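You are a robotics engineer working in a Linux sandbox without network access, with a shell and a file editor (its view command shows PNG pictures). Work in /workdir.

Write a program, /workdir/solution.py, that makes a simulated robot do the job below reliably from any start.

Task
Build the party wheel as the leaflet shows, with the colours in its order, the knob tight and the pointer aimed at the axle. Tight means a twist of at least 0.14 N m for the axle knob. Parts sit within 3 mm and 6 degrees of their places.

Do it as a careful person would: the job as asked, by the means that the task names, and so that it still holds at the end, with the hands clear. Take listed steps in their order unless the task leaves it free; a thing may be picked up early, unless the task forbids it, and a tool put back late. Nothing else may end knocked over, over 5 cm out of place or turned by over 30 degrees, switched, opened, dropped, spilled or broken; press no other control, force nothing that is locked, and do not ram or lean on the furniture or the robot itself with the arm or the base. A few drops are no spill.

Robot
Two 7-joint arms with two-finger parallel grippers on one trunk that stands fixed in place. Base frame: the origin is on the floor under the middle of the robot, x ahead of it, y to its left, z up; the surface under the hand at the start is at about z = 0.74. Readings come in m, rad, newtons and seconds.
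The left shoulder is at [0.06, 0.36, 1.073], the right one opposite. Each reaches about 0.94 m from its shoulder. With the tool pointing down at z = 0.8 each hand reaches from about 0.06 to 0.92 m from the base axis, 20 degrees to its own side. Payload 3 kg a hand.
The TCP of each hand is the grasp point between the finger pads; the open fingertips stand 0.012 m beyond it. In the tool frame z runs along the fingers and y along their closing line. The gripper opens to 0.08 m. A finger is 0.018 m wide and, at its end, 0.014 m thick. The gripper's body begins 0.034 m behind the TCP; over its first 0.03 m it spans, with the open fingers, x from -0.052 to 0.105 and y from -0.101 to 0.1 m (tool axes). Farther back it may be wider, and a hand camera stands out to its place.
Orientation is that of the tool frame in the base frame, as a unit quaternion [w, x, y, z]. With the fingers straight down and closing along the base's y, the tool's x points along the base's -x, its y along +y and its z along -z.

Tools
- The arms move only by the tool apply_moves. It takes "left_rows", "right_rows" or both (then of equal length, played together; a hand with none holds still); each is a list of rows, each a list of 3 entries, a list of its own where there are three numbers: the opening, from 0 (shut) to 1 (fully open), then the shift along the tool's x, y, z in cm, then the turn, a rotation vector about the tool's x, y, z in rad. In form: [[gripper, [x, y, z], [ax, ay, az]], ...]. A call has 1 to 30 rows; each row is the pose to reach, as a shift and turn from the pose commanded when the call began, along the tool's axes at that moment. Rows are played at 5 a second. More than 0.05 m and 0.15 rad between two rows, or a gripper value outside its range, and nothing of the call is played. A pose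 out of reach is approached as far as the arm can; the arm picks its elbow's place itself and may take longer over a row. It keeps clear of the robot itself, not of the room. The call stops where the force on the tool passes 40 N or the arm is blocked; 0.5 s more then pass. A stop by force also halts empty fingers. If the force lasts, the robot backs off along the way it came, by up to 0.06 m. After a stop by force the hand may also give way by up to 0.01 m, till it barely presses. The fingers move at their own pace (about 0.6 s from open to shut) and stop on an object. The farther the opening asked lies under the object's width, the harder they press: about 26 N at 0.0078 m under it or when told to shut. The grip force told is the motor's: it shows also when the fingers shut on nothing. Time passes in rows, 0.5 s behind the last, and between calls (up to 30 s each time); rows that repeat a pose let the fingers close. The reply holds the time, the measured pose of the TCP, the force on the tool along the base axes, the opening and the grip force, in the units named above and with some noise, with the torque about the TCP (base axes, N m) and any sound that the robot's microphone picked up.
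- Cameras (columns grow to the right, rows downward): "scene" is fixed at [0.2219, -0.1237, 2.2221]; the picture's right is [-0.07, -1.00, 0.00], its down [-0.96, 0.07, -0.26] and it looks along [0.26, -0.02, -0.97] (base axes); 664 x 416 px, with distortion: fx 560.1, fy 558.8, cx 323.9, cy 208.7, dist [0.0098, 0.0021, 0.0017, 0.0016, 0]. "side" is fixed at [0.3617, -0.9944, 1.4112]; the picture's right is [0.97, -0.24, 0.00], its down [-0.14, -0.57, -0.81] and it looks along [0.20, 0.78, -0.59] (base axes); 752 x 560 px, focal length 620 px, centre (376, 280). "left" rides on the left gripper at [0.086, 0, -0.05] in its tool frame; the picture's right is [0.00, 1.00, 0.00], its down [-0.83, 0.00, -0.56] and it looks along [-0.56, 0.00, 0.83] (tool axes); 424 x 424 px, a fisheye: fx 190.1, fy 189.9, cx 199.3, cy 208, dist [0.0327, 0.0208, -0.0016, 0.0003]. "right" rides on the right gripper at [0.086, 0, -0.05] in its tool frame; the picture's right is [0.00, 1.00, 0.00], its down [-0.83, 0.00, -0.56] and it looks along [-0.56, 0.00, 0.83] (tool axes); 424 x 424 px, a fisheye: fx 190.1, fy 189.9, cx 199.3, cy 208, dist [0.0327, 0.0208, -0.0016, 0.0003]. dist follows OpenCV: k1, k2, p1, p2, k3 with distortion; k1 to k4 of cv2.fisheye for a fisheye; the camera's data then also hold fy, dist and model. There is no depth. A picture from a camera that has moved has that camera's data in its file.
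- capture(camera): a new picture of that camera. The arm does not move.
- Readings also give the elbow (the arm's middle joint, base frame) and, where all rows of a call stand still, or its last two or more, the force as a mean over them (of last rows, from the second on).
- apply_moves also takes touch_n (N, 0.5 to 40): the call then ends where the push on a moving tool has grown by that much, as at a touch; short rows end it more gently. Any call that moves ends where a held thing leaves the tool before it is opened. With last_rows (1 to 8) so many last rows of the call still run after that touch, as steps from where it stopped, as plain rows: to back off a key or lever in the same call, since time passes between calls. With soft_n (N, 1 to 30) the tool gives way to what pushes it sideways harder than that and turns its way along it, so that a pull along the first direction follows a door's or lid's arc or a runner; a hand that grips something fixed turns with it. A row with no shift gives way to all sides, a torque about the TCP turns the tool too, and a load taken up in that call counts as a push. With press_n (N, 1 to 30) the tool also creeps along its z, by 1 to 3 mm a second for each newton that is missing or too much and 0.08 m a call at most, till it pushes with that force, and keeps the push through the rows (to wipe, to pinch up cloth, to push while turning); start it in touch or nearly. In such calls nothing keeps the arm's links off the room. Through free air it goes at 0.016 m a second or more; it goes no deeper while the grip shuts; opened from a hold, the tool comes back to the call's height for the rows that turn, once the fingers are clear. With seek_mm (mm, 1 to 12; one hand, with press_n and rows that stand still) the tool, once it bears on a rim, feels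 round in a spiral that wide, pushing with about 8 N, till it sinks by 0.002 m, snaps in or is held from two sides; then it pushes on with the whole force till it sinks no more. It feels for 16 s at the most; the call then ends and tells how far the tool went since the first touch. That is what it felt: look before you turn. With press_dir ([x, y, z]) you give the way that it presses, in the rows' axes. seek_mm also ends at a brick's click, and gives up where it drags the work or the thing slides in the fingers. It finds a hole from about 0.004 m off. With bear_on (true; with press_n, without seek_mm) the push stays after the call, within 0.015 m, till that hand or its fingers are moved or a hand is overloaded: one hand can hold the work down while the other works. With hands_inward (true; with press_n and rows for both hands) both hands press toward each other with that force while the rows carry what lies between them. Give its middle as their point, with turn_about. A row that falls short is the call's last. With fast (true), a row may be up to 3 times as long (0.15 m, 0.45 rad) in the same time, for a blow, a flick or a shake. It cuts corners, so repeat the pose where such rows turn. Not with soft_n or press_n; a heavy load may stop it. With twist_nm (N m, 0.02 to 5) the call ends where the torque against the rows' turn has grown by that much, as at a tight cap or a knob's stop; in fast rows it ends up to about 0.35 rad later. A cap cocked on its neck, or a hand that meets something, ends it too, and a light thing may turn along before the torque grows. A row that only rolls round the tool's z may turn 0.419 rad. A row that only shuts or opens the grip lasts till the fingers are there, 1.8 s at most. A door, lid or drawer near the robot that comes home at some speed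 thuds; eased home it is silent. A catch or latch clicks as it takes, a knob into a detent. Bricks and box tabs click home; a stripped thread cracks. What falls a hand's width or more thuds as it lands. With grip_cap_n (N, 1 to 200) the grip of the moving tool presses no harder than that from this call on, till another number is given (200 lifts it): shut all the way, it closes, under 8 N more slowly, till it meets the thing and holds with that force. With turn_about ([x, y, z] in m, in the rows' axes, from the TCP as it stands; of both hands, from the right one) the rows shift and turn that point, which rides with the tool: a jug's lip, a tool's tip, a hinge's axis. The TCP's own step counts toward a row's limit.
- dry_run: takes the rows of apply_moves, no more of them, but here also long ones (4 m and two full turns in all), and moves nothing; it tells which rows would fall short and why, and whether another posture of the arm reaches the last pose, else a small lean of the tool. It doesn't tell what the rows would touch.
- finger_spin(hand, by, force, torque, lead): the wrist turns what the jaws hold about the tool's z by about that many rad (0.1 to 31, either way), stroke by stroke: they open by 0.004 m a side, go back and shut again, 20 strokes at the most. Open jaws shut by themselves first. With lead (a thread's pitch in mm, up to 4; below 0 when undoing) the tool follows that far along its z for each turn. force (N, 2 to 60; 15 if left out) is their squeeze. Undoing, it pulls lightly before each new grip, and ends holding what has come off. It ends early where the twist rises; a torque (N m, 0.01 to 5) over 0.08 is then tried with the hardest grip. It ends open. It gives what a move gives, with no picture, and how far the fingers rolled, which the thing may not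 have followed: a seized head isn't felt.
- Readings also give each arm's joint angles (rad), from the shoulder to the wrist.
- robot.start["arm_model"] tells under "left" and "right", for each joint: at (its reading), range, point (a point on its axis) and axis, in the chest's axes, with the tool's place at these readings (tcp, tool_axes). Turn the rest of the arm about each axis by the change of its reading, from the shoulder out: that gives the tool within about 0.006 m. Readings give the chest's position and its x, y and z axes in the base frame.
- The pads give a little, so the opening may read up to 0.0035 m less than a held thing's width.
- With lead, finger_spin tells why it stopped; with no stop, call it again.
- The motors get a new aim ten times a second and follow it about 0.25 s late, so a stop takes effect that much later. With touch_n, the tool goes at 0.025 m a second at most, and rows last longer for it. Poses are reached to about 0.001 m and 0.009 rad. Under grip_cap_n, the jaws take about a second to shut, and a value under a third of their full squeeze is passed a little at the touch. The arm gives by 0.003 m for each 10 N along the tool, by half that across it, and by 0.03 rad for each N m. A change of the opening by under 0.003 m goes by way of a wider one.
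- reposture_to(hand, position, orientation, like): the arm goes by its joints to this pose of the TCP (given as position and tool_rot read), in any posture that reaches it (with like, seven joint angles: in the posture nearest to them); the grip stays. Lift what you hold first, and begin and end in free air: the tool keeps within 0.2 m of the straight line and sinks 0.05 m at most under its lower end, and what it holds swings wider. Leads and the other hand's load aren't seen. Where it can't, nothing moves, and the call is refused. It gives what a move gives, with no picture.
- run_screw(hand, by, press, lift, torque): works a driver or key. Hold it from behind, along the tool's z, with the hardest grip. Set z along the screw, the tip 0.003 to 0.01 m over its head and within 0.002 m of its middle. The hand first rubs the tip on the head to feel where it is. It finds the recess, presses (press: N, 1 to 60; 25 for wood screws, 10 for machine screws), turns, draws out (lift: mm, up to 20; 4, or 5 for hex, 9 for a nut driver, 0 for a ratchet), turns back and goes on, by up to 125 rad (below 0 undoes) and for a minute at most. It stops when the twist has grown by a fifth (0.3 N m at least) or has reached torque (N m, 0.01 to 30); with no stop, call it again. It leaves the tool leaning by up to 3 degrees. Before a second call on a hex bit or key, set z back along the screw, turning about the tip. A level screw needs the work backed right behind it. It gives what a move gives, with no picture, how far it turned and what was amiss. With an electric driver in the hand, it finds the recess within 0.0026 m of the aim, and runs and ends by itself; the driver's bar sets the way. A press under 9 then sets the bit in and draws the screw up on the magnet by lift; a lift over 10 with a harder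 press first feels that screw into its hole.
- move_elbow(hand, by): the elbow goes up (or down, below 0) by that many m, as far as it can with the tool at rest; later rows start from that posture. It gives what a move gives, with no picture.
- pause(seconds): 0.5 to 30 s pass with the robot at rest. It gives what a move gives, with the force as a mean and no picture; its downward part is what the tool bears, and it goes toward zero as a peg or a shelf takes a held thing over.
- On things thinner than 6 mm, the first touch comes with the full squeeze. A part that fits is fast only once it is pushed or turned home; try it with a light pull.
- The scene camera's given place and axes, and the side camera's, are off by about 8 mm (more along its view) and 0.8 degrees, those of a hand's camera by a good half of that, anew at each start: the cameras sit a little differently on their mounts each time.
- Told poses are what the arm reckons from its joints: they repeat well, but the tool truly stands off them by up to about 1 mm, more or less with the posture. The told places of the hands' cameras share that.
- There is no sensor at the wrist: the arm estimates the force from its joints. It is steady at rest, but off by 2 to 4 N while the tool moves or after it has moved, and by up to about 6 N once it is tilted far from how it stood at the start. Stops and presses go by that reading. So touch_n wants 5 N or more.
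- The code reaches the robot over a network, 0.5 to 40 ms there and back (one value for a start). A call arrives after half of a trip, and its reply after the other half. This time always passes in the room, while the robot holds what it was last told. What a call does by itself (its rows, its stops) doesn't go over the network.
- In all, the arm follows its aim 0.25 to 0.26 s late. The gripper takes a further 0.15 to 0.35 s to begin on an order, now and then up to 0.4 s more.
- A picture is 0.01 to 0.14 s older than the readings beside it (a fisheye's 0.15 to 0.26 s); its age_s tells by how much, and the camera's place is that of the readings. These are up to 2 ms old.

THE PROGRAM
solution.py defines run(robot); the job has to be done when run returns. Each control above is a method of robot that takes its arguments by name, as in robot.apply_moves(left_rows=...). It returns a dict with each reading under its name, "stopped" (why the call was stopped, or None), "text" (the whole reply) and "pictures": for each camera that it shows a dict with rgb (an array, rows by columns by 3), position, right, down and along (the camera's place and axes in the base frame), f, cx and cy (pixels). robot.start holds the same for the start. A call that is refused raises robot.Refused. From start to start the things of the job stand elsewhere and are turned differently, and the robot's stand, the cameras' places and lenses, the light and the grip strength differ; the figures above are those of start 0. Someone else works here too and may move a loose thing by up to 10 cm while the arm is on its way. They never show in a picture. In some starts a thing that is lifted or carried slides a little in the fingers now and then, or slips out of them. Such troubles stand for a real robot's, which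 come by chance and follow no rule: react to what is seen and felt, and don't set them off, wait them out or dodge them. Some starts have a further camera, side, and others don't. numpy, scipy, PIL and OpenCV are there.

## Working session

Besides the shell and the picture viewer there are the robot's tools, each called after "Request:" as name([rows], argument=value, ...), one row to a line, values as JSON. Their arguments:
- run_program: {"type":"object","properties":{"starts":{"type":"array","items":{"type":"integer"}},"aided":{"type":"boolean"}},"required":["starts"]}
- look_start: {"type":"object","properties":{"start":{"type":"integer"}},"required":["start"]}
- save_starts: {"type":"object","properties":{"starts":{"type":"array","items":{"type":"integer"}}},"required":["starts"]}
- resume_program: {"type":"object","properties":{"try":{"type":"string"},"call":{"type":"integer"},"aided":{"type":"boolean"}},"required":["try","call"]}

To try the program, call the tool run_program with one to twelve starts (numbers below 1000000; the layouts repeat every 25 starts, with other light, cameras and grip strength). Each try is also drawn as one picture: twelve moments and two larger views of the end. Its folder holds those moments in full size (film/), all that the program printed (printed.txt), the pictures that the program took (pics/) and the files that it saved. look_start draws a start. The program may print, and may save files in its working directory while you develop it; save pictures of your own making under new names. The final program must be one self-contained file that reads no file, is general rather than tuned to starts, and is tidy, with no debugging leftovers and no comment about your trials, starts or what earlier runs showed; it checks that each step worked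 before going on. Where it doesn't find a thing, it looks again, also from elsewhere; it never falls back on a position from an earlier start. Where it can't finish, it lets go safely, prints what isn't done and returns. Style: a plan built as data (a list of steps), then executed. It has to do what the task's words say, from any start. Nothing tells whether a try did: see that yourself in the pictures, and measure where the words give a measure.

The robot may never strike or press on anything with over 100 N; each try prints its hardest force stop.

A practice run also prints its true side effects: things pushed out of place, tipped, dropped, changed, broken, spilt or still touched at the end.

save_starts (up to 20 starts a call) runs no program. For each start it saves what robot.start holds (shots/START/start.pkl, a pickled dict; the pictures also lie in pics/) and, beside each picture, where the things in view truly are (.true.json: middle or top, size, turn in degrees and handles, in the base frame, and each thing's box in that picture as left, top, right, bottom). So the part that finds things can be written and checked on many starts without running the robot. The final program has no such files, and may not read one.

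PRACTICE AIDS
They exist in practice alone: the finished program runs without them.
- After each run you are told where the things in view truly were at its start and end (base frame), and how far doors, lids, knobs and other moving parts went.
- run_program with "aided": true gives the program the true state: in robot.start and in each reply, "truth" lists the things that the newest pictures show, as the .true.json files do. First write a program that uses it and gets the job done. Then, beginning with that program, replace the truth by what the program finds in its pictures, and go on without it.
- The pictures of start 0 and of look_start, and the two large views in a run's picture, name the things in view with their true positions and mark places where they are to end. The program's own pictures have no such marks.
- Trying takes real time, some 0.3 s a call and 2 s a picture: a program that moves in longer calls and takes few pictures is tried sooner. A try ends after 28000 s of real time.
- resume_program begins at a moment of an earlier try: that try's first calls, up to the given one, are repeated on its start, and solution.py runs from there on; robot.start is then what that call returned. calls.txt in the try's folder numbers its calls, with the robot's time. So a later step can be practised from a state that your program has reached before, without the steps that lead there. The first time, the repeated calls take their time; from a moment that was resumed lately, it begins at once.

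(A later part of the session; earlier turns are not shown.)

```bash
cd /workdir && ls && wc -l src/*.py && cat mk.sh && cat src/a_geom.py src/a_hand.py src/a_parts.py
```

```text
__pycache__
cam.py
dev.py
e1.py
e2.py
e3.py
e4.py
e5.py
e5.txt
e6.py
e7.py
e8.py
e9.py
found.pkl
found0.pkl
lg.sh
m10.pkl
m10b.pkl
mk.sh
mounts.pkl
p1.py
p2.py
p3.py
p4.py
p5.py
p6.py
p7.py
pics
q1.py
q10.py
q11.py
q2.py
q3.py
q4.py
q5.py
q6.py
q7.npy
q7.py
q8.py
q9.py
runs
shots
solution.py
src
start0
sub.py
t1.py
t2.py
t3.py
t4.py
t5.py
t6.py
t7.py
v
x1.py
x2.py
x3.py
x4.py
x5.py
xh.py
xlib.py
xlog.py
xtmp.py
xtow.py
xx.py
  188 src/a_geom.py
   27 src/a_hand.py
   47 src/a_parts.py
  215 src/b_view.py
  145 src/c_arm.py
  287 src/d_find.py
  208 src/e_world.py
  229 src/f_plan.py
  466 src/g_build.py
   45 src/h_run.py
 1857 total
#!/bin/bash
# build solution.py from the parts, plus an optional test harness
cd /workdir; cat src/[a-w]_*.py $1 > solution.py
import itertools
import time
from dataclasses import dataclass, replace
from functools import cached_property, partial

import cv2
import numpy as np
from scipy import ndimage
from scipy.optimize import linear_sum_assignment
from scipy.spatial import ConvexHull
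from scipy.spatial.transform import Rotation

MM = 0.001
UP = np.array([0.0, 0.0, 1.0])
TABLE_Z = 0.74


# ---------------------------------------------------------------- poses

def pose(position=(0, 0, 0), turn=(0, 0, 0)):
    """A 4 x 4 pose from a position and a rotation vector."""
    T = np.eye(4)
    T[:3, :3] = cv2.Rodrigues(np.asarray(turn, float))[0]
    T[:3, 3] = position
    return T


def shift(x=0.0, y=0.0, z=0.0):
    return pose((x, y, z))


def spin(angle):
    return pose(turn=(0, 0, angle))


def pitch(angle):
    return pose(turn=(0, angle, 0))


def inv(T):
    return np.linalg.inv(T)


def moved(T, points):
    return np.asarray(points) @ T[:3, :3].T + T[:3, 3]


def turn_of(T):
    return Rotation.from_matrix(T[:3, :3]).as_rotvec()


def yaw_of(T):
    return float(np.arctan2(T[1, 0], T[0, 0]))


def tilt_of(T):
    return float(np.arccos(np.clip(T[2, 2], -1, 1)))


def wrap(angle, period=2 * np.pi):
    return (angle + period / 2) % period - period / 2


def unit(v):
    return v / (np.linalg.norm(v, axis=-1, keepdims=True) + 1e-12)


def swung(a, b):
    """The least turn that takes one direction to another."""
    return pose(turn=unit(np.cross(a, b)) * np.arccos(np.clip(unit(a) @ unit(b), -1, 1)))


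def apart(A, B):
    """The distance between two poses as seen from above."""
    return float(np.linalg.norm(A[:2, 3] - B[:2, 3]))


# ---------------------------------------------------------------- shapes

def along_edges(starts, ends, spacing):
    """Evenly spaced points on segments, with the index of each point's segment."""
    counts = np.maximum(1, np.round(np.linalg.norm(ends - starts, axis=1) / spacing)).astype(int)
    index = np.repeat(np.arange(len(counts)), counts)
    share = np.concatenate([(np.arange(n) + 0.5) / n for n in counts])
    return starts[index] + share[:, None] * (ends - starts)[index], index


def areas(triangles):
    return np.linalg.norm(np.cross(triangles[:, 1] - triangles[:, 0], triangles[:, 2] - triangles[:, 0]), axis=1) / 2


class Solid:
    """A convex body, given by its corners in mm."""

    def __init__(self, corners, weight=1.0, creases=0.5):
        corners = np.asarray(corners, float) * MM
        hull = ConvexHull(corners)
        self.corners = corners[hull.vertices]
        self.planes = hull.equations[np.unique(hull.equations.round(5), axis=0, return_index=True)[1]]
        self.weight, self.creases = weight, creases
        self.middle = np.average(corners[hull.simplices].mean(1), axis=0, weights=areas(corners[hull.simplices]))
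        self.radius = np.linalg.norm(self.corners - self.middle, axis=1).max()
        face, k = np.nonzero(hull.neighbors > np.arange(len(hull.neighbors))[:, None])
        one, other = hull.equations[face, :3], hull.equations[hull.neighbors[face, k], :3]
        bent = (one * other).sum(1) < 1 - 1e-6
        self.edges = (corners[hull.simplices[face, (k + 1) % 3]][bent],
                      corners[hull.simplices[face, (k + 2) % 3]][bent], one[bent], other[bent])

    def placed(self, T):
        return Solid(moved(T, self.corners) / MM, self.weight, self.creases)

    def hides(self, points, eye):
        """Which of the points lie behind this body, seen from the eye."""
        rays = eye - points
        near = np.linalg.norm(np.cross(self.middle - points, unit(rays)), axis=1) < self.radius
        height = points[near] @ self.planes[:, :3].T + self.planes[:, 3] + 0.15 * MM
        rate = rays[near] @ self.planes[:, :3].T + 1e-12
        enter = np.where(rate < 0, -height / rate, 0).max(1, initial=0)
        leave = np.where(rate > 0, -height / rate, 1).min(1, initial=1)
        near[near] = enter < leave
        return near

    def distance(self, points):
        """A lower bound of the points' distance from the body, negative inside it."""
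        return (points @ self.planes[:, :3].T + self.planes[:, 3]).max(-1)


def circle(radius, sides=32, at=(0, 0)):
    angles = np.arange(sides) * 2 * np.pi / sides
    return np.c_[np.cos(angles), np.sin(angles)] * radius + at


def oblong(length, width, at=(0, 0)):
    return np.array([(1, 1), (-1, 1), (-1, -1), (1, -1)]) * (length / 2, width / 2) + at


def level(outline, z):
    return np.c_[outline, np.full(len(outline), z)]


def prism(outline, low, high, **kind):
    return Solid(np.r_[level(outline, low), level(outline, high)], **kind)


def lathe(profile, at=(0, 0), sides=32, **kind):
    return Solid(np.concatenate([level(circle(r, sides, at), z) for r, z in profile]), **kind)


class Model:
    """Convex bodies, and closed lines (such as the rims of holes) on their upper faces."""

    def __init__(self, solids, lines=(), spacing=1.0):
        self.solids, self.lines = solids, lines
        self.corners = np.concatenate([s.corners for s in solids])
        groups = [(*s.edges, s.weight, s.creases) for s in solids]
        for line in lines:
            up = np.tile(UP, (len(line), 1))
            groups.append((line * MM, np.roll(line, 1, 0) * MM, up, up, 1.0, None))
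        columns = []
        for starts, ends, one, other, weight, creases in groups:
            points, i = along_edges(starts, ends, spacing * MM)
            sharp = np.ones(len(i)) if creases is None else ((one * other).sum(1)[i] < 0.75) * creases
            columns.append((points, unit(ends - starts)[i], one[i], other[i],
                            np.full(len(i), weight), sharp * weight))
        (self.points, self.tangents, self.one, self.other,
         self.rim_weight, self.crease_weight) = map(np.concatenate, zip(*columns))

    def hides(self, points, eye):
        return np.any([s.hides(points, eye) for s in self.solids], axis=0)

    def distance(self, points):
        return np.min([s.distance(points) for s in self.solids], axis=0)

    @cached_property
    def cloud(self):
        """The corners, and points a few mm apart on the edges."""
        points = np.r_[self.corners, self.points]
        return points[np.unique(np.round(points / (3 * MM)), axis=0, return_index=True)[1]]

    def outline(self, eye, most):
        """Points on the edges that show from the eye, their tangents and their weights."""
        rays = eye - self.points
        one, other = (self.one * rays).sum(1) > 0, (self.other * rays).sum(1) > 0
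        weight = np.where(one != other, self.rim_weight, (one & other) * self.crease_weight)
        i = np.flatnonzero(weight)
        i = i[np.random.default_rng(0).permutation(len(i))[:2 * most]]
        i = i[~self.hides(self.points[i], eye)][:most]
        return self.points[i], self.tangents[i], weight[i]


# ---------------------------------------------------------------- the hand

def slab(side_view, half_depth, **kind):
    """A body of the hand from its (y, z) outline in the tool frame."""
    return Solid([(x, y, z) for x in (-half_depth, half_depth) for y, z in side_view], **kind)


NOMINAL_MOUNT = shift(0.086, 0, -0.0513) @ pitch(-0.5974) @ spin(np.pi / 2)
FINGER = Model([slab([(0, 9.2), (8.8, 9.2), (0, -6.3), (8.8, -6.3)], 8.75, creases=0),
                slab([(8.8, 9.2), (13.8, 9.2), (8.8, -6.3), (13.8, -6.3)], 8.75, creases=0),
                slab([(7.3, -6.3), (15, -6.3), (17.3, -22), (25.3, -22)], 8.75, creases=0),
                slab([(11.5, -22.5), (25.3, -22.5), (11.5, -33), (25.3, -33)], 8.75, weight=0)], spacing=0.6)
FINGER_TIP, FINGER_HALF = 12.3 * MM, 9 * MM
FINGER_BULK = Model([slab([(0, 12.3), (14.5, 12.3), (0, -7), (15, -7)], 9),
                     slab([(7, -7), (15, -7), (11, -34), (26, -22), (26, -34)], 10)], spacing=10)
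PALM = Model([Solid(np.r_[level(oblong(40, 202), -34), level(oblong(66, 206), -100)]),
              prism(oblong(33, 100, (-36, 0)), -100, -45),
              Solid(np.r_[level(oblong(38, 40, (87, 0)), -42), level(oblong(38, 40, (87, 0)), -85),
                          level(oblong(10, 16, (30, 0)), -105)]),
              prism(oblong(100, 206), -150, -100)], spacing=10)
WRIST = Model([prism(np.r_[circle(62, 8), circle(55, 8, (88, 0))], -275, -145)], spacing=15)


def finger_poses(width):
    return [np.diag([1, side, 1, 1.0]) @ shift(y=width / 2) for side in (1, -1)]


# ---------------------------------------------------------------- the parts (mm, z up from each one's foot)

def rounded_board(length, width, height, radius):
    rings = []
    for angle in np.radians([0, 30, 60, 90]):
        bulge, rise = radius * np.cos(angle), radius * np.sin(angle)
        outline = (oblong(length - 2 * radius, width - 2 * radius)[:, None] + circle(bulge, 12)).reshape(-1, 2)
        rings += [level(outline, radius - rise), level(outline, height - radius + rise)]
    return Solid(np.concatenate(rings).round(6), weight=0.6)


SIXTHS = [spin(k * np.pi / 3) for k in range(6)]
AXLE_X, SOCKET_X, BUSH_RADIUS, POCKET_RADIUS = -30.6, 96.2, 91.7, 48.5
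BUSHES = circle(BUSH_RADIUS, 6)
WEDGE_ARC = np.radians(np.linspace(-28, 28, 9))

PLINTH = Model([rounded_board(229.6, 148.8, 18, 3), prism(oblong(24.1, 24.1, (SOCKET_X, 0)), 18, 32, creases=1),
                lathe([(4.8, 18), (4.8, 72)], (AXLE_X, 0), 16, weight=0.5),
                lathe([(3, 72), (3, 80)], (AXLE_X, 0), 16, weight=0.5)],
               [level(oblong(10.3, 10.3, (SOCKET_X, 0)), 32)], spacing=1.5)
RING = Model([lathe([(19.9, 0), (19.9, 10)], creases=1)], [level(circle(5.25), 10)])
DISC = Model([lathe([(99.8, 0), (99.8, 9)], sides=96, creases=0.3), lathe([(16, 9), (16, 36)], creases=0.7),
              *[lathe([(6.8, 9), (6.8, 21)], at, 16, creases=0.7) for at in BUSHES]],
             [level(circle(5.2), 36), *[level(circle(4, 16, at), 21) for at in BUSHES]], spacing=2)
RIM = Model(DISC.solids[:2], DISC.lines[:1], spacing=2)
BUSH_RING = Model(DISC.solids[2:], spacing=10)
WEDGE = Model([prism(np.r_[np.c_[78.8 * np.cos(WEDGE_ARC) - POCKET_RADIUS, 78.8 * np.sin(WEDGE_ARC)],
                           [(-30.3, 7.7), (-30.3, -7.7)]], 0, 7),
               prism(oblong(18.3, 8.8, (-2, 0)), 7, 21.7, weight=0.6, creases=0.7)])
PEG = Model([lathe([(5.8, 11), (5.8, 27), (5, 30), (2.9, 32), (0.2, 32.7)], sides=16, creases=0),
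             lathe([(2.8, 0), (2.8, 11)], sides=12, creases=0)], spacing=0.7)
WASHER = Model([lathe([(19, 0), (19, 8)], creases=1)], [level(circle(5.4), 8)])
KNOB = Model([lathe([(14.7, 4), (14.7, 17.2), (11, 19.6), (5, 21.3)], creases=0),
              lathe([(7, 0), (7, 4)], weight=0)])
POST = Model([prism(oblong(15.4, 15.4), 12, 58, creases=1), prism(oblong(7.8, 7.8), 58, 70, creases=1),
              prism(oblong(9.8, 9.8), 0, 12, creases=1)])
STAND = Model([prism(oblong(40.1, 40.1), 0, 17.4, creases=1)])
POINTER = Model([prism(np.array([(-23, 10), (-23, -10), (8.3, 10), (8.3, -10), (45.4, 0)]), 0, 10, creases=0.2)],
                [level(oblong(8.3, 8.3), 10)])
TABLE = Model([prism(oblong(850, 1300), -1, 0)], spacing=10)
RACK = Model([prism(oblong(32, 236), 0, 19, creases=0.7)])
PAGE = shift(z=3 * MM) @ pitch(np.radians(30))
LEAFLET = Model([prism(oblong(40, 420, (20, 0)), 0, 3, weight=0), prism(oblong(190, 420, (95, 0)), 0, 3, weight=0),
                 Solid(moved(pitch(np.radians(30)), np.r_[level(oblong(2, 420, (1, 0)), 0), level(oblong(2, 420, (1, 0)), 298)])
                       + (0, 0, 3), creases=0)], spacing=4)
```

```bash
cd /workdir && cat src/b_view.py src/c_arm.py
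```

```text
# ---------------------------------------------------------------- pictures

TINTS = np.array([[0.33, 0.34, 0.33], [1.0, -1.0, 0.0], [0.0, 0.8, -0.8]], np.float32)


TABLE_RGB = np.array([0.55, 0.435, 0.335], np.float32)


@dataclass(frozen=True)
class Colour:
    """Ranges of hue (degrees), saturation and value, under a light that gives the table TABLE_RGB."""
    hue: tuple = (0, 360)
    saturation: tuple = (0, 1)
    value: tuple = (0, 9)

    def holds(self, hsv):
        hue, saturation, value = np.moveaxis(hsv, -1, 0)
        return (((hue - self.hue[0]) % 360 <= self.hue[1] - self.hue[0])
                & (saturation >= self.saturation[0]) & (saturation <= self.saturation[1])
                & (value >= self.value[0]) & (value <= self.value[1]))


TABLE_COLOUR = Colour((22, 34), (0.27, 0.58), (0.3, 0.85))


def to_hsv(rgb):
    return cv2.cvtColor(rgb, cv2.COLOR_RGB2HSV)


def sample(image, pixels):
    """The image's values at an array of (column, row) places."""
    flat = np.asarray(pixels, np.float32).reshape(-1, 2)
    padded = np.resize(flat, (max(1, -(-len(flat) // 1024)), 1024, 2))
    values = cv2.remap(image, padded, None, cv2.INTER_LINEAR, borderMode=cv2.BORDER_REPLICATE)
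    return values.reshape(-1, *image.shape[2:])[:len(flat)].reshape(pixels.shape[:-1] + image.shape[2:])


class View:
    """A hand camera's picture. `tool` is the hand's pose, `mount` the camera's pose on the hand."""

    def __init__(self, picture, width, mount):
        told = np.eye(4)
        told[:3] = np.array([picture[k] for k in ("right", "down", "along", "position")]).T
        told[:3, :3] = Rotation.from_matrix(told[:3, :3]).as_matrix()
        self.tool, self.mount, self.width = told @ inv(NOMINAL_MOUNT), mount, width
        self.focus = np.array([picture["f"], picture.get("fy", picture["f"])])
        self.centre = np.array([picture["cx"], picture["cy"]])
        self.bend = np.r_[np.asarray(picture.get("dist", np.zeros(4)))[3::-1], 1.0]
        self.rgb = np.asarray(picture["rgb"], np.float32)
        tints = cv2.GaussianBlur(self.rgb @ TINTS.T, (0, 0), 0.6)
        self.slopes = [cv2.Sobel(tints, -1, dx, 1 - dx, scale=1 / 8) for dx in (1, 0)]
        across, down = self.slopes
        self.tensor = np.dstack([(across * across).sum(2), (across * down).sum(2), (down * down).sum(2)])
        self.grain = float(np.sqrt(np.median((self.tensor[..., 0] + self.tensor[..., 2])[40:260, 80:320])))

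    @property
    def camera(self):
        return self.tool @ self.mount

    def lens(self, points):
        """The pixels of points that are given in the camera's frame."""
        aside = np.hypot(points[..., 0], points[..., 1]) + 1e-12
        angle = np.minimum(np.arctan2(aside, points[..., 2]), 1.5)
        return self.centre + self.focus * points[..., :2] * (angle * np.polyval(self.bend, angle ** 2) / aside)[..., None]

    def pixels(self, points):
        return self.lens(moved(inv(self.camera), points))

    def covers(self, points):
        """Which points of the camera's frame are in the lens's field, clear of the hand's body."""
        rays = unit(points)
        return (rays[..., 2] > 0.55) & (rays[..., 1] < 0.74 * rays[..., 2])

    def fingers(self):
        """The two fingers with their poses in the base frame."""
        return [(FINGER, self.tool @ T) for T in finger_poses(self.width)]

    @cached_property
    def balanced(self):
        """The picture under a light that gives the table its usual colour."""
        points = moved(inv(self.camera), (grid(0.28, 0.008) + (0.58, self.tool[1, 3], TABLE_Z)).clip(None, (1, 0.42, 1)))
        colours = sample(self.rgb, self.lens(points[self.covers(points)])) / 255
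        brown = colours[Colour((12, 42), (0.34, 0.7)).holds(to_hsv(colours[None])[0])] if len(colours) else colours
        table = np.median(brown, axis=0) if len(brown) > 50 else TABLE_RGB
        return cv2.GaussianBlur(self.rgb / 255, (0, 0), 0.7) * TABLE_RGB / table

    @cached_property
    def bare(self):
        """An image that is 1 where the bare table shows."""
        return TABLE_COLOUR.holds(to_hsv(self.balanced)).astype(np.float32)

    @cached_property
    def hsv(self):
        """The picture's hue, saturation and value, with the shade on the table evened out."""
        sums = cv2.blur(cv2.blur(np.dstack([self.balanced * self.bare[..., None], self.bare]), (45, 45)), (45, 45))
        local = (sums[..., :3] + 0.1 * TABLE_RGB) / (sums[..., 3:] + 0.1)
        return to_hsv(self.balanced * TABLE_RGB / local)

    def mask(self, bodies):
        """An image that is 0 where one of these bodies shows and 1 elsewhere."""
        mask = np.ones(self.rgb.shape[:2], np.float32)
        for model, T in bodies:
            for solid in model.solids:
                corners = moved(inv(self.camera) @ T, solid.corners)
                if (corners[:, 2] > 0).any():
                    cv2.fillConvexPoly(mask, cv2.convexHull(self.lens(corners).astype(np.int32)), 0)
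        return cv2.erode(mask, np.ones((3, 3)))

    @cached_property
    def past_fingers(self):
        return self.mask(self.fingers())

    def detail(self, points):
        """How finely level ground at these points shows, in pixels a square millimetre, and the points' pixels."""
        inside = moved(inv(self.camera), points)
        pixels, distance = self.lens(inside), np.linalg.norm(inside, axis=-1)
        detail = (self.focus[0] * MM) ** 2 * np.maximum(self.camera[2, 3] - points[..., 2], 0) / distance ** 3
        return detail * self.covers(inside) * sample(self.past_fingers, pixels), pixels


class Sight:
    """The edges of a model as they should show in a view; `T` leads from the model to the camera."""

    def __init__(self, view, model, T, screens=(), most=250):
        self.view = view
        eye = inv(T)[:3, 3]
        points, tangents, weight = model.outline(eye, most)
        seen = view.covers(moved(T, points))
        for screen, S in screens:
            into = inv(S) @ T
            seen &= ~screen.hides(moved(into, points), moved(into, eye))
        self.share = seen.mean() if len(seen) else 0.0
        self.points, self.tangents, self.weight = points[seen], tangents[seen], weight[seen]

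    def lines(self, T):
        """The pixels of the edge points and the edges' normals there."""
        at = self.view.lens(moved(T, self.points))
        way = unit(self.view.lens(moved(T, self.points + 0.1 * MM * self.tangents)) - at)
        return at, way[:, ::-1] * (1, -1)

    def agreement(self, at, normals):
        """How well each edge at these pixels agrees with the picture: 0 for not at all, 1 at best."""
        xx, xy, yy = np.moveaxis(sample(self.view.tensor, at), -1, 0)
        across = np.maximum(0, xx * normals[:, 0] ** 2 + 2 * xy * normals[:, 0] * normals[:, 1] + yy * normals[:, 1] ** 2)
        lengthwise = np.maximum(0, xx + yy - across)
        return (np.sqrt(across) - np.sqrt(lengthwise)) / (np.sqrt(xx + yy) + 2 * self.view.grain + 1)

    def support(self, at, normals):
        return self.agreement(at, normals) @ self.weight / (self.weight.sum() + 1e-9)

    def match(self, T, reach):
        """For each edge point, the nearby edge of the picture: its pixel, normal and weight."""
        at, normals = self.lines(T)
        steps = np.arange(-reach - 0.5, reach + 0.51, 0.5)
        slope = 0
        for aside in (-0.8, 0, 0.8):
            places = (at + aside * normals[:, ::-1] * (1, -1))[:, None] + steps[:, None] * normals[:, None]
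            slope = slope + sum(sample(s, places) * normals[:, None, k, None] for k, s in enumerate(self.view.slopes))
        power = np.linalg.norm(slope, axis=2) / 3
        before, peak, after = power[:, :-2], power[:, 1:-1], power[:, 2:]
        merit = peak * ((peak >= before) & (peak > after)) * np.exp(-(steps[1:-1] / reach) ** 2)
        best = np.arange(len(at)), merit.argmax(1)
        rows, k = best
        low, high = power[rows, np.maximum(k - 1, 0)], power[rows, np.minimum(k + 3, len(steps) - 1)]
        centre = (before[best] - after[best] + 2 * (low - high)) / 10
        curve = (2 * (low + high) - before[best] - after[best] - 2 * peak[best]) / 7
        offset = steps[k + 1] + 0.5 * np.clip(centre / np.minimum(curve, -1e-3), -1, 1)
        strength = merit[best] ** 2 / (merit[best] ** 2 + (3 * self.view.grain + 1) ** 2)
        return at + offset[:, None] * normals, normals, self.weight * strength


def adjust(scene, spread, reaches=(4, 2.5, 1.5, 1.5)):
    """Fit numbers x (zero give or take `spread`) so that the models' edges meet the pictures' edges.

    scene(x) lists (view, model, pose in the camera, screens). Returns x and each entry's support.
    """
    spread = np.asarray(spread, float)
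    x = np.zeros(len(spread))
    for reach in reaches:
        entries = scene(x)
        sights = [Sight(*entry) for entry in entries]
        matches = [s.match(entry[2], reach) for s, entry in zip(sights, entries)]
        weight = np.concatenate([m[2] for m in matches])

        def misses(y):
            return np.concatenate([((s.view.lens(moved(entry[2], s.points)) - at) * normals).sum(1)
                                   for s, entry, (at, normals, _) in zip(sights, scene(y), matches)])

        miss = misses(x)
        J = np.array([(misses(x + d) - miss) / 1e-3 for d in np.diag(spread) * 1e-3]).T
        step = np.zeros(len(x))
        for _ in range(6):
            W = J.T * weight / (1 + ((miss + J @ step) / (0.25 * reach)) ** 2)
            step = -np.linalg.solve(W @ J + np.eye(len(x)), W @ miss + x / spread)
        x = x + step * spread
    return x, [s.support(*s.lines(entry[2])) for s, entry in zip(sights, scene(x))]


def grid(reach, step, axes=2):
    """Offsets on a level grid (or one in space) within a reach."""
    ticks = np.arange(-(reach // step), reach // step + 1) * step
    offsets = np.array(list(itertools.product(ticks, ticks, ticks if axes == 3 else [0.0])))
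    return offsets[np.linalg.norm(offsets, axis=1) <= reach + 1e-9]


def search(view, model, T, offsets, screens=(), most=80):
    """The support that the picture gives to the model at pose T moved by each offset, and the share in sight."""
    to_camera = inv(view.camera)
    sight = Sight(view, model, to_camera @ T, [(m, to_camera @ S) for m, S in screens], most)
    if len(sight.points) < 8:
        return np.zeros(len(offsets)), 0.0
    points = moved(to_camera @ T, sight.points) + (offsets @ to_camera[:3, :3].T)[:, None]
    return sight.support(view.lens(points), sight.lines(to_camera @ T)[1]), sight.share


# ---------------------------------------------------------------- the arms

DOWN = np.diag([-1.0, 1.0, -1.0, 1.0])
FULL_WIDTH = 0.08
ARM_LENGTH, WRIST_OFFSET, WRIST_TO_TOOL = 0.7194, 0.088, 0.207
ROLL_MIDDLE, ROLL_REACH = 0.785, 2.65
PICTURE_AGE = 0.35


class Trouble(Exception):
    """A step did not go as it should."""


class Hand:
    """One arm with its gripper and its camera."""

    def __init__(self, robot, readings, name):
        self.robot, self.readings, self.name = robot, readings, name
        self.side = 1 if name == "left" else -1
        self.shoulder = np.asarray(robot.start["chest position"]) + robot.start["arm_model"][name]["point"][0]
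        self.mount = NOMINAL_MOUNT
        self.offset = np.zeros(3)
        self.opening = FULL_WIDTH

    def reading(self, what):
        return np.asarray(self.readings[f"{self.name}_{what}"], float)

    @property
    def width(self):
        return float(self.reading("width"))

    @property
    def tool(self):
        w, x, y, z = self.reading("tool_rot")
        return pose(self.reading("position") + self.offset, Rotation.from_quat([x, y, z, w]).as_rotvec())

    def call(self, control, **arguments):
        try:
            reply = getattr(self.robot, control)(**arguments)
        except self.robot.Refused as refusal:
            raise Trouble(f"{control} was refused: {refusal}") from refusal
        self.readings.update(reply)
        return reply

    def look(self):
        time.sleep(PICTURE_AGE)
        picture = self.call("capture", camera=self.name)["pictures"][self.name]
        view = View(picture, self.width, self.mount)
        self.offset = view.tool[:3, 3] - self.reading("position")
        return view

    def bearing(self, position):
        return np.arctan2(position[1] - self.shoulder[1], position[0] - self.shoulder[0])

    def split(self, T):
        """A tool pose as position, lean (a level rotation vector) and the wrist's roll."""
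        lean = unit(np.array([T[1, 2], -T[0, 2], 0])) * np.arccos(np.clip(-T[2, 2], -1, 1))
        roll = self.side * (self.bearing(T[:3, 3]) - yaw_of(pose(turn=-lean) @ T @ DOWN))
        return np.array([*T[:3, 3], *lean[:2], wrap(roll - ROLL_MIDDLE)])

    def join(self, q):
        return pose(q[:3], (q[3], q[4], 0)) @ spin(self.bearing(q) - self.side * (q[5] + ROLL_MIDDLE)) @ DOWN

    def to_shoulder(self, T):
        """The way from the wrist to the shoulder, in the tool's axes."""
        return (self.shoulder - T[:3, 3]) @ T[:3, :3] + WRIST_TO_TOOL * UP

    def slack(self, T):
        """How much farther the arm could stretch in this pose; negative where it can't get there."""
        x, y, z = self.to_shoulder(T)
        return ARM_LENGTH - float(np.hypot(z, np.hypot(x, y) - WRIST_OFFSET))

    def wind(self, T):
        """About how far the last joint is from the middle of its range in this pose."""
        x, y, _ = self.to_shoulder(T)
        return abs(wrap(self.side * np.arctan2(y, x) + ROLL_MIDDLE))

    def body(self, T):
        """The palm and the wrist, whose bulk lies toward the shoulder."""
        x, y, _ = self.to_shoulder(T)
        return [(PALM, T), (WRIST, T @ spin(np.arctan2(y, x)))]

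    @staticmethod
    def fingers(T, opening):
        return [(FINGER_BULK, T @ F) for F in finger_poses(opening)]

    def route(self, stations, stride=0.045, swing=0.14):
        """Poses a row apart that lead through the stations, without winding up the wrist."""
        here, poses = self.split(self.tool), []
        for station in stations:
            there = self.split(station)
            line = here + (there - here) * np.linspace(0, 1, 21)[:, None]
            yaws = np.array([self.bearing(q) - self.side * q[5] for q in line])
            turn = np.linalg.norm(there[3:5] - here[3:5]) + 20 * np.abs(np.diff(yaws)).max()
            count = int(max(np.linalg.norm(there[:3] - here[:3]) / stride, turn / swing)) + 1
            poses += [self.join(here + (there - here) * (k + 1) / count) for k in range(count)]
            here = there
        return poses

    def rows(self, poses):
        """Poses as rows from where the tool stands; the turns run on past half a circle."""
        rows, last = [], np.zeros(3)
        for step in inv(self.tool) @ np.array(poses):
            turn = turn_of(step)
            last = min(turn, turn - 2 * np.pi * unit(turn), key=lambda t: np.linalg.norm(t - last))
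            rows.append([self.opening / FULL_WIDTH, (100 * step[:3, 3]).tolist(), last.tolist()])
        return {f"{self.name}_rows": rows}

    def reaches(self, *stations):
        return "fall short" not in self.call("dry_run", **self.rows(self.route(stations, 0.3, 1.0)[-30:]))["text"]

    def play(self, poses, **options):
        """Play the poses as rows; returns why the arm stopped early, or None."""
        for part in np.array_split(np.array(poses), -(-len(poses) // 30)):
            stopped = self.call("apply_moves", **self.rows(part), **options)["stopped"]
            if stopped:
                return stopped
        return None

    def move(self, *stations, stride=0.045):
        poses = self.route(stations, stride)
        stopped = self.play(poses + poses[-1:])
        if stopped:
            raise Trouble(f"the {self.name} arm stopped: {stopped}")
        miss = inv(self.tool) @ poses[-1]
        if np.linalg.norm(miss[:3, 3]) > 0.012 or np.linalg.norm(turn_of(miss)) > 0.08:
            raise Trouble(f"the {self.name} arm fell short")

    def aim(self, goal):
        """Go to a near pose as exactly as the arm can."""
        for _ in range(3):
            self.move(goal, stride=0.02)
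            if apart(self.tool, goal) < 0.35 * MM:
                break

    def feel(self, goal, force, stride=0.002):
        """Move slowly until the goal or a touch; returns how far short of the goal's height the tool is."""
        self.play(self.route([goal], stride), touch_n=force)
        return self.tool[2, 3] - goal[2, 3]

    def grip(self, opening):
        self.opening = opening
        self.play([self.tool])
```

```bash
cd /workdir && cat src/d_find.py
```

```text
# ---------------------------------------------------------------- finding things

TRACE, FOUND, SURE, PLAIN = 0.07, 0.2, 0.3, 0.42
IN_SIGHT, CLOSE_UP = 0.3, 0.85
FAIR_SHARE = 0.35
BRASS = (Colour((28, 70), (0.6, 1), (0.15, 9)), Colour((35, 70), (0.15, 1), (0.5, 9)))
WOOD = (Colour((29.8, 38), (0.44, 0.76), (0.28, 1)),)
BLACK = (Colour(saturation=(0, 0.42), value=(0, 0.3)), Colour(saturation=(0, 0.2), value=(0, 0.42)))
WEDGE_COLOURS = {"red": (Colour((-12, 15), (0.22, 1), (0.33, 9)),),
                 "orange": (Colour((16, 27), (0.5, 1), (0.45, 9)), Colour((16, 31), (0.36, 1), (0.7, 9))),
                 "yellow": (Colour((42, 58), (0.35, 1), (0.42, 9)),),
                 "green": (Colour((110, 155), (0.18, 1), (0.3, 9)),),
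                 "blue": (Colour((205, 235), (0.18, 1), (0.25, 9)),),
                 "purple": (Colour((255, 300), (0.14, 1), (0.25, 9)),)}


@dataclass(eq=False)
class Kind:
    """What a thing looks like. `rests` are the ways it can lie, each with the range of turns that look different."""
    model: Model
    colours: tuple
    rests: list

    def coloured(self, hsv):
        return np.any([colour.holds(hsv) for colour in self.colours], axis=0)

    def nearest_rest(self, T):
        return min(self.rests, key=lambda rest: abs(tilt_of(rest[0]) - tilt_of(T)))

    def turns(self, T):
        """The range of turns that look different when the thing lies as in this pose."""
        return self.nearest_rest(T)[1]

    def at_rest(self, T):
        """The pose on the table that is nearest to this one."""
        rest, middle = self.nearest_rest(T)[0], pose(centre_of(self.model, T))
        axis = UP if tilt_of(rest) < 0.1 else unit(T[:3, 2] * (1, 1, 0))
        T = middle @ swung(T[:3, 2], axis) @ inv(middle) @ T
        if tilt_of(rest) > 0.1:
            T = T @ spin(-wrap(np.arctan2(T[2, 0], T[2, 1]), np.pi / 2))
        return shift(z=TABLE_Z - moved(T, self.model.corners)[:, 2].min()) @ T


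def upright(turns, first=0):
    return [(spin(np.radians(first)), np.radians(turns))]


def lying(half_width, middle):
    return [(shift(z=half_width * MM) @ pitch(np.pi / 2) @ shift(z=-middle * MM), 2 * np.pi)]


KINDS = {
    "leaflet": Kind(LEAFLET, (Colour(saturation=(0, 0.2), value=(0.4, 9)),), upright(90, first=-45)),
    "plinth": Kind(PLINTH, (Colour((95, 155), (0.12, 1), (0.12, 0.65)),), upright(360)),
    "disc": Kind(DISC, (Colour((15, 100), (0, 0.3), (0.45, 9)),), upright(60)),
    "rack": Kind(RACK, WOOD, upright(180)),
    **{f"{name} wedge": Kind(WEDGE, colours, upright(360)) for name, colours in WEDGE_COLOURS.items()},
    "stand": Kind(STAND, WOOD, upright(90)),
    "pointer": Kind(POINTER, BLACK, upright(360)),
    "knob": Kind(KNOB, BLACK, upright(0)),
    "washer": Kind(WASHER, (Colour(saturation=(0, 0.26), value=(0.25, 9)),), upright(0)),
    "ring": Kind(RING, BRASS, upright(0)),
    "post": Kind(POST, WOOD, upright(90) + lying(7.7, 35)),
    "peg": Kind(PEG, BRASS, upright(0) + lying(5.8, 19)),
}


def centre_of(model, T):
    return moved(T, model.solids[0].middle)


def radius_of(model, T):
    """How far a model's main body spreads, seen from above."""
    return np.linalg.norm((moved(T, model.solids[0].corners) - centre_of(model, T))[:, :2], axis=1).max()


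def proposals(kind, rest, views, masks, area, floor):
    """Poses, best first, at which the pictures show a patch of the kind's colour and footprint on the table."""
    middle, radius = centre_of(kind.model, rest), radius_of(kind.model, rest)
    body = moved(rest, kind.model.solids[0].corners) - middle
    cell = max(2 * MM, radius / 20)
    xs, ys = (np.arange(low - radius, high + radius, cell) for low, high in area.T)
    ground = np.dstack([*np.meshgrid(xs, ys), np.full((len(ys), len(xs)), floor + middle[2])])
    total, weight = 0, 0.03
    for view, mask in zip(views, masks):
        detail, pixels = view.detail(ground)
        detail = detail * sample(mask, pixels)
        total, weight = total + detail * sample(kind.coloured(view.hsv).astype(np.float32), pixels), weight + detail
    coloured = (total / weight).astype(np.float32)
    half = int(radius / cell) + 4
    yaws = np.arange(0, max(kind.turns(rest), 0.01) - 1e-6, np.radians(7.5))
    scores = []
    for yaw in yaws:
        inner = np.zeros((2 * half + 1,) * 2, np.float32)
        outline = moved(spin(yaw), body)[:, :2] / cell + half
        cv2.fillConvexPoly(inner, cv2.convexHull((outline * 16).astype(np.int32)), 1, shift=4)
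        outer = cv2.dilate(inner, np.ones((7, 7))) - cv2.dilate(inner, np.ones((3, 3)))
        scores.append(cv2.filter2D(coloured, -1, inner / inner.sum() - 0.9 * outer / outer.sum()))
    best, turn = np.max(scores, axis=0), np.argmax(scores, axis=0)
    best *= ((ground[..., :2] > area[0]) & (ground[..., :2] < area[1])).all(2)
    peaks = np.argwhere((best == ndimage.maximum_filter(best, 7)) & (best > max(0.08, 0.25 * best.max())))
    return [shift(xs[i], ys[j], floor) @ spin(yaws[turn[j, i]]) @ shift(-middle[0], -middle[1]) @ rest
            for j, i in peaks[np.argsort(-best[tuple(peaks.T)])]]


def best_views(model, T, views, count=3):
    """The views that show a model best, with a weight for each."""
    corners = moved(T, model.corners[::max(1, len(model.corners) // 24)])
    details = np.array([view.detail(corners)[0].mean() for view in views])
    order = [i for i in np.argsort(-details)[:count] if details[i] > max(0.02, 0.25 * details.max())]
    return [views[i] for i in order], np.sqrt(details[order])


def fit(model, T, views, screens, spread, reaches=(4, 2.5, 1.5, 1.5), frame=None, most=250):
    """Refine a pose by the edges; `spread` is the doubt of a shift and a turn, at the model's middle or in a frame."""
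    middle, spread = pose(centre_of(model, T)) if frame is None else frame, np.asarray(spread, float)
    cameras = [inv(view.camera) for view in views]
    hiding = [[(m, C @ S) for m, S in view.fingers() + list(screens)] for view, C in zip(views, cameras)]

    def posed(x):
        full = np.zeros(6)
        full[spread > 0] = x
        return middle @ pose(full[:3], full[3:]) @ inv(middle) @ T

    x, supports = adjust(lambda x: [(view, model, C @ posed(x), H, most) for view, C, H in zip(views, cameras, hiding)],
                         spread[spread > 0], reaches)
    return posed(x), np.array(supports)


def sweep(model, T, views, weights, screens, offsets, yaws=(0,), slants=((0, 0, 0),), pivot=None):
    """Of a pose turned by each yaw, slanted and shifted by each offset, the one that the edges bear out best."""
    middle, tried = pose(centre_of(model, T) if pivot is None else pivot), []
    for yaw, slant in itertools.product(yaws, slants):
        turned = middle @ pose(turn=slant) @ spin(yaw) @ inv(middle) @ T
        found = [search(view, model, turned, offsets, view.fingers() + screens) for view in views]
        support = sum(weight * share * support for weight, (support, share) in zip(weights, found))
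        tried.append((support.max(), pose(offsets[support.argmax()]) @ turned))
    return max(tried, key=lambda t: t[0])[1]


def best_turn(model, T, view, screens, reach, pivot):
    """A pose turned round a point as the picture bears out best; no turn is preferred."""
    def turned(yaw):
        return pose(pivot) @ spin(yaw) @ pose(-pivot) @ T

    def merit(yaw):
        return search(view, model, turned(yaw), grid(0, 1), screens, 300)[0][0] - 0.04 * min(abs(yaw) / 0.05, 1)

    return turned(max(np.linspace(-reach, reach, 49), key=merit))


def in_fingers(kind, T, view, play, behind=()):
    """The pose of a held thing that may have gone aside, sagged and tipped between the pads by about `play`.

    The edges of the bodies `behind` it are not taken for its own.
    """
    (aside, sag, tip), camera = play, inv(view.camera)
    frame = pose(view.tool[:3, 3]) @ spin(np.arctan2(-view.tool[0, 1], view.tool[1, 1]))
    offsets = np.array(list(itertools.product(aside * np.linspace(-2.5, 2.5, 7), [0], sag * np.linspace(-2.5, 2.5, 51))))
    coloured = cv2.GaussianBlur(kind.coloured(view.hsv).astype(np.float32), (0, 0), 0.8)
    clear, tried = view.mask(behind), []
    for angle in tip * np.linspace(-2.5, 2.5, 11):
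        tipped = frame @ pitch(angle) @ inv(frame) @ T
        sight = Sight(view, kind.model, camera @ tipped, [(m, camera @ S) for m, S in view.fingers()], 200)
        at, normals = sight.lines(camera @ tipped)
        outside, weight = view.mask([(kind.model, tipped)]), sight.weight * (0.15 + np.abs(normals[:, 1]))
        outward = sample(outside, at + 3 * normals) - sample(outside, at - 3 * normals)
        at = view.lens(moved(camera @ tipped, sight.points) + (offsets @ (camera @ frame)[:3, :3].T)[:, None])
        contrast = outward * (sample(coloured, at - 2 * normals) - sample(coloured, at + 2 * normals))
        support = (sample(clear, at) * (sight.agreement(at, normals) + 0.4 * contrast)) @ weight / (weight.sum() + 1e-9)
        change = np.linalg.norm(offsets, axis=1) / (2.5 * MM) + abs(angle) / 0.1
        merit = support - 0.02 * ((offsets[:, 0] / aside) ** 2 + (angle / tip) ** 2) - 0.09 * np.minimum(change, 1)
        tried.append((merit.max(), frame @ pose(offsets[merit.argmax()]) @ inv(frame) @ tipped))
    spread = (min(aside, MM), 0.7 * MM, min(sag, 0.7 * MM), 0, min(tip, 0.015), 0.01 if kind.turns(T) else 0)
    fitted, support = fit(kind.model, max(tried, key=lambda t: t[0])[1], [view], [], spread, (2.5, 1.5, 1.5), frame)
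    return fitted if support[0] > TRACE else T


def colour_share(kind, T, view, screens):
    """The share of the thing's main body, as far as it is in sight, that shows in its colour."""
    body = kind.model.solids[0]
    picks = np.random.default_rng(0).integers(len(body.corners), size=(3, 80))
    points = moved(T, body.middle + 0.9 * (body.corners[picks].mean(0) - body.middle))
    detail, pixels = view.detail(points)
    seen = detail > 0
    for model, S in screens:
        seen &= ~model.hides(moved(inv(S), points), moved(inv(S), view.camera[:3, 3]))
    return ((kind.coloured(sample(view.hsv, pixels)) & seen).sum() + FAIR_SHARE) / (seen.sum() + 1)


@dataclass
class Finding:
    """A pose, how well edges and colour bear it out (0 to 1), and how well the place was in sight."""
    pose: np.ndarray
    score: float = 0.0
    sight: float = 0.0
    edges: float = 0.0

    @property
    def certainty(self):
        return self.score * min(1.0, self.sight / 0.55)


def examine(kind, T, views, screens, doubt=None):
    """Look for a thing within `doubt` of a pose, on the same level; with no doubt given, the pose is a rough guess."""
    model, radius, turns = kind.model, radius_of(kind.model, T), kind.turns(T)
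    views, weights = best_views(model, T, views)
    if not views:
        return Finding(T)
    if doubt is None:
        doubt, step = max(9 * MM, radius / 7), min(0.2, max(0.04, 4 * MM / radius))
        yaws = np.arange(-turns / 2, turns / 2 + 1e-6, step)
        T = sweep(model, T, views[:2], weights, screens, grid(doubt, doubt / 6), yaws)
        if radius > 0.08:
            T = fit(model, T, views, screens, (doubt, doubt, 0, 0, 0, 0.05), (8, 6, 4, 2.5))[0]
            slides = np.arange(-radius, radius, 1.5 * MM)[:, None] / 2
            T = sweep(model, T, views, weights, screens, np.r_[slides * T[:3, 0], slides * T[:3, 1]])
        doubt = 3 * MM
    swing = min(0.2, doubt / radius) if turns else 0
    T = sweep(model, T, views, weights, screens, grid(doubt, max(MM, doubt / 7)), sorted({-swing, 0, swing}))
    return judge(kind, T, views, weights, screens, (doubt, doubt, 0, 0, 0, swing))


def examine_fallen(kind, T, views, screens):
    """Look for a thing near a rough guess; it may lie higher or lower, and aslant."""
    model, turns = kind.model, kind.turns(T)
    views, weights = best_views(model, T, views, 4)
    if len(views) < 2:
        return Finding(T)
    ways = level(np.r_[[(0, 0)], circle(1, 6)], 0)
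    rounds = [(12 * MM, np.arange(-turns / 2, turns / 2 + 1e-6, 0.2), ways[:1]),
              (9 * MM, (-0.2, 0, 0.2), np.r_[0.25 * ways, 0.5 * ways[1:]]),
              (4 * MM, (-0.08, 0, 0.08), 0.12 * ways)]
    for reach, yaws, slants in rounds:
        T = sweep(model, T, views, weights, screens, grid(reach, reach / 4, axes=3), yaws if turns else (0,), slants)
    aslant = judge(kind, T, views, weights, screens, (3 * MM, 3 * MM, 3 * MM, 0.1, 0.1, 0.1))
    flat = examine(kind, kind.at_rest(aslant.pose), views, screens, 5 * MM)
    return flat if flat.score > 0.85 * aslant.score else aslant


def judge(kind, T, views, weights, screens, spread):
    """Refine a pose and tell how well the views bear it out."""
    T, supports = fit(kind.model, T, views, screens, spread, (3, 2, 1.5, 1.5))
    colours = [colour_share(kind, T, view, screens) for view in views]
    shares = np.array([search(view, kind.model, T, grid(0, 1), view.fingers() + screens)[1] for view in views])
    sight = weights * shares + 1e-9
    edges = np.average(supports, weights=sight) * min(1.0, 3 * shares.max())
    return Finding(T, edges * min(1.0, np.average(colours, weights=sight) / FAIR_SHARE), sight.max(), edges)


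def find_table(views):
    """The low and high corner of the table's top, less a narrow border."""
    slides = np.outer(np.arange(-0.2, 0.2, 0.002), (0, 1, 0))
    T = sweep(TABLE, shift(0.7, -0.1, TABLE_Z), views, np.ones(len(views)), [], slides)
    return T[:2, 3] + np.outer((-1, 1), TABLE.corners.max(0)[:2] - 0.015)


def mount_by_fingers(views):
    """Where a camera sits on its hand, from where the fingers show. The views are told of it."""
    view, offsets = views[0], grid(16 * MM, 1.5 * MM, axes=3)
    support = sum(search(view, model, T, offsets)[0] for model, T in view.fingers())
    rough = pose(-offsets[support.argmax()] @ view.tool[:3, :3]) @ view.mount
    x, _ = adjust(lambda x: [(view, FINGER, inv(pose(x) @ rough) @ F, ()) for F in finger_poses(view.width)], [2 * MM] * 3)
    for view in views:
        view.mount = pose(x) @ rough
    return view.mount


def mount_by_landmarks(views, things):
    """A camera's place and turn on its hand, from the fingers and from large things seen in several views."""
    shown = [(view, k) for view in views for k, thing in enumerate(things)
             if examine(thing.kind, thing.pose, [view], [], 4 * MM).score > 0.3]

    def scene(x):
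        mount = views[0].mount @ pose(x[:3], x[3:6])
        poses = [shift(*y[:2]) @ thing.pose @ spin(y[2]) for thing, y in zip(things, x[6:].reshape(-1, 3))]
        fingers = [(FINGER, inv(mount) @ F) for F in finger_poses(views[0].width)]
        return ([(view, model, F, ()) for view in views[:2] for model, F in fingers]
                + [(view, things[k].model, inv(view.tool @ mount) @ poses[k], fingers) for view, k in shown])

    x, _ = adjust(scene, [2 * MM] * 3 + [0.008] * 3 + [3 * MM, 3 * MM, 0.03] * len(things))
    mount = views[0].mount @ pose(x[:3], x[3:6])
    for view in views:
        view.mount = mount
    return mount
```

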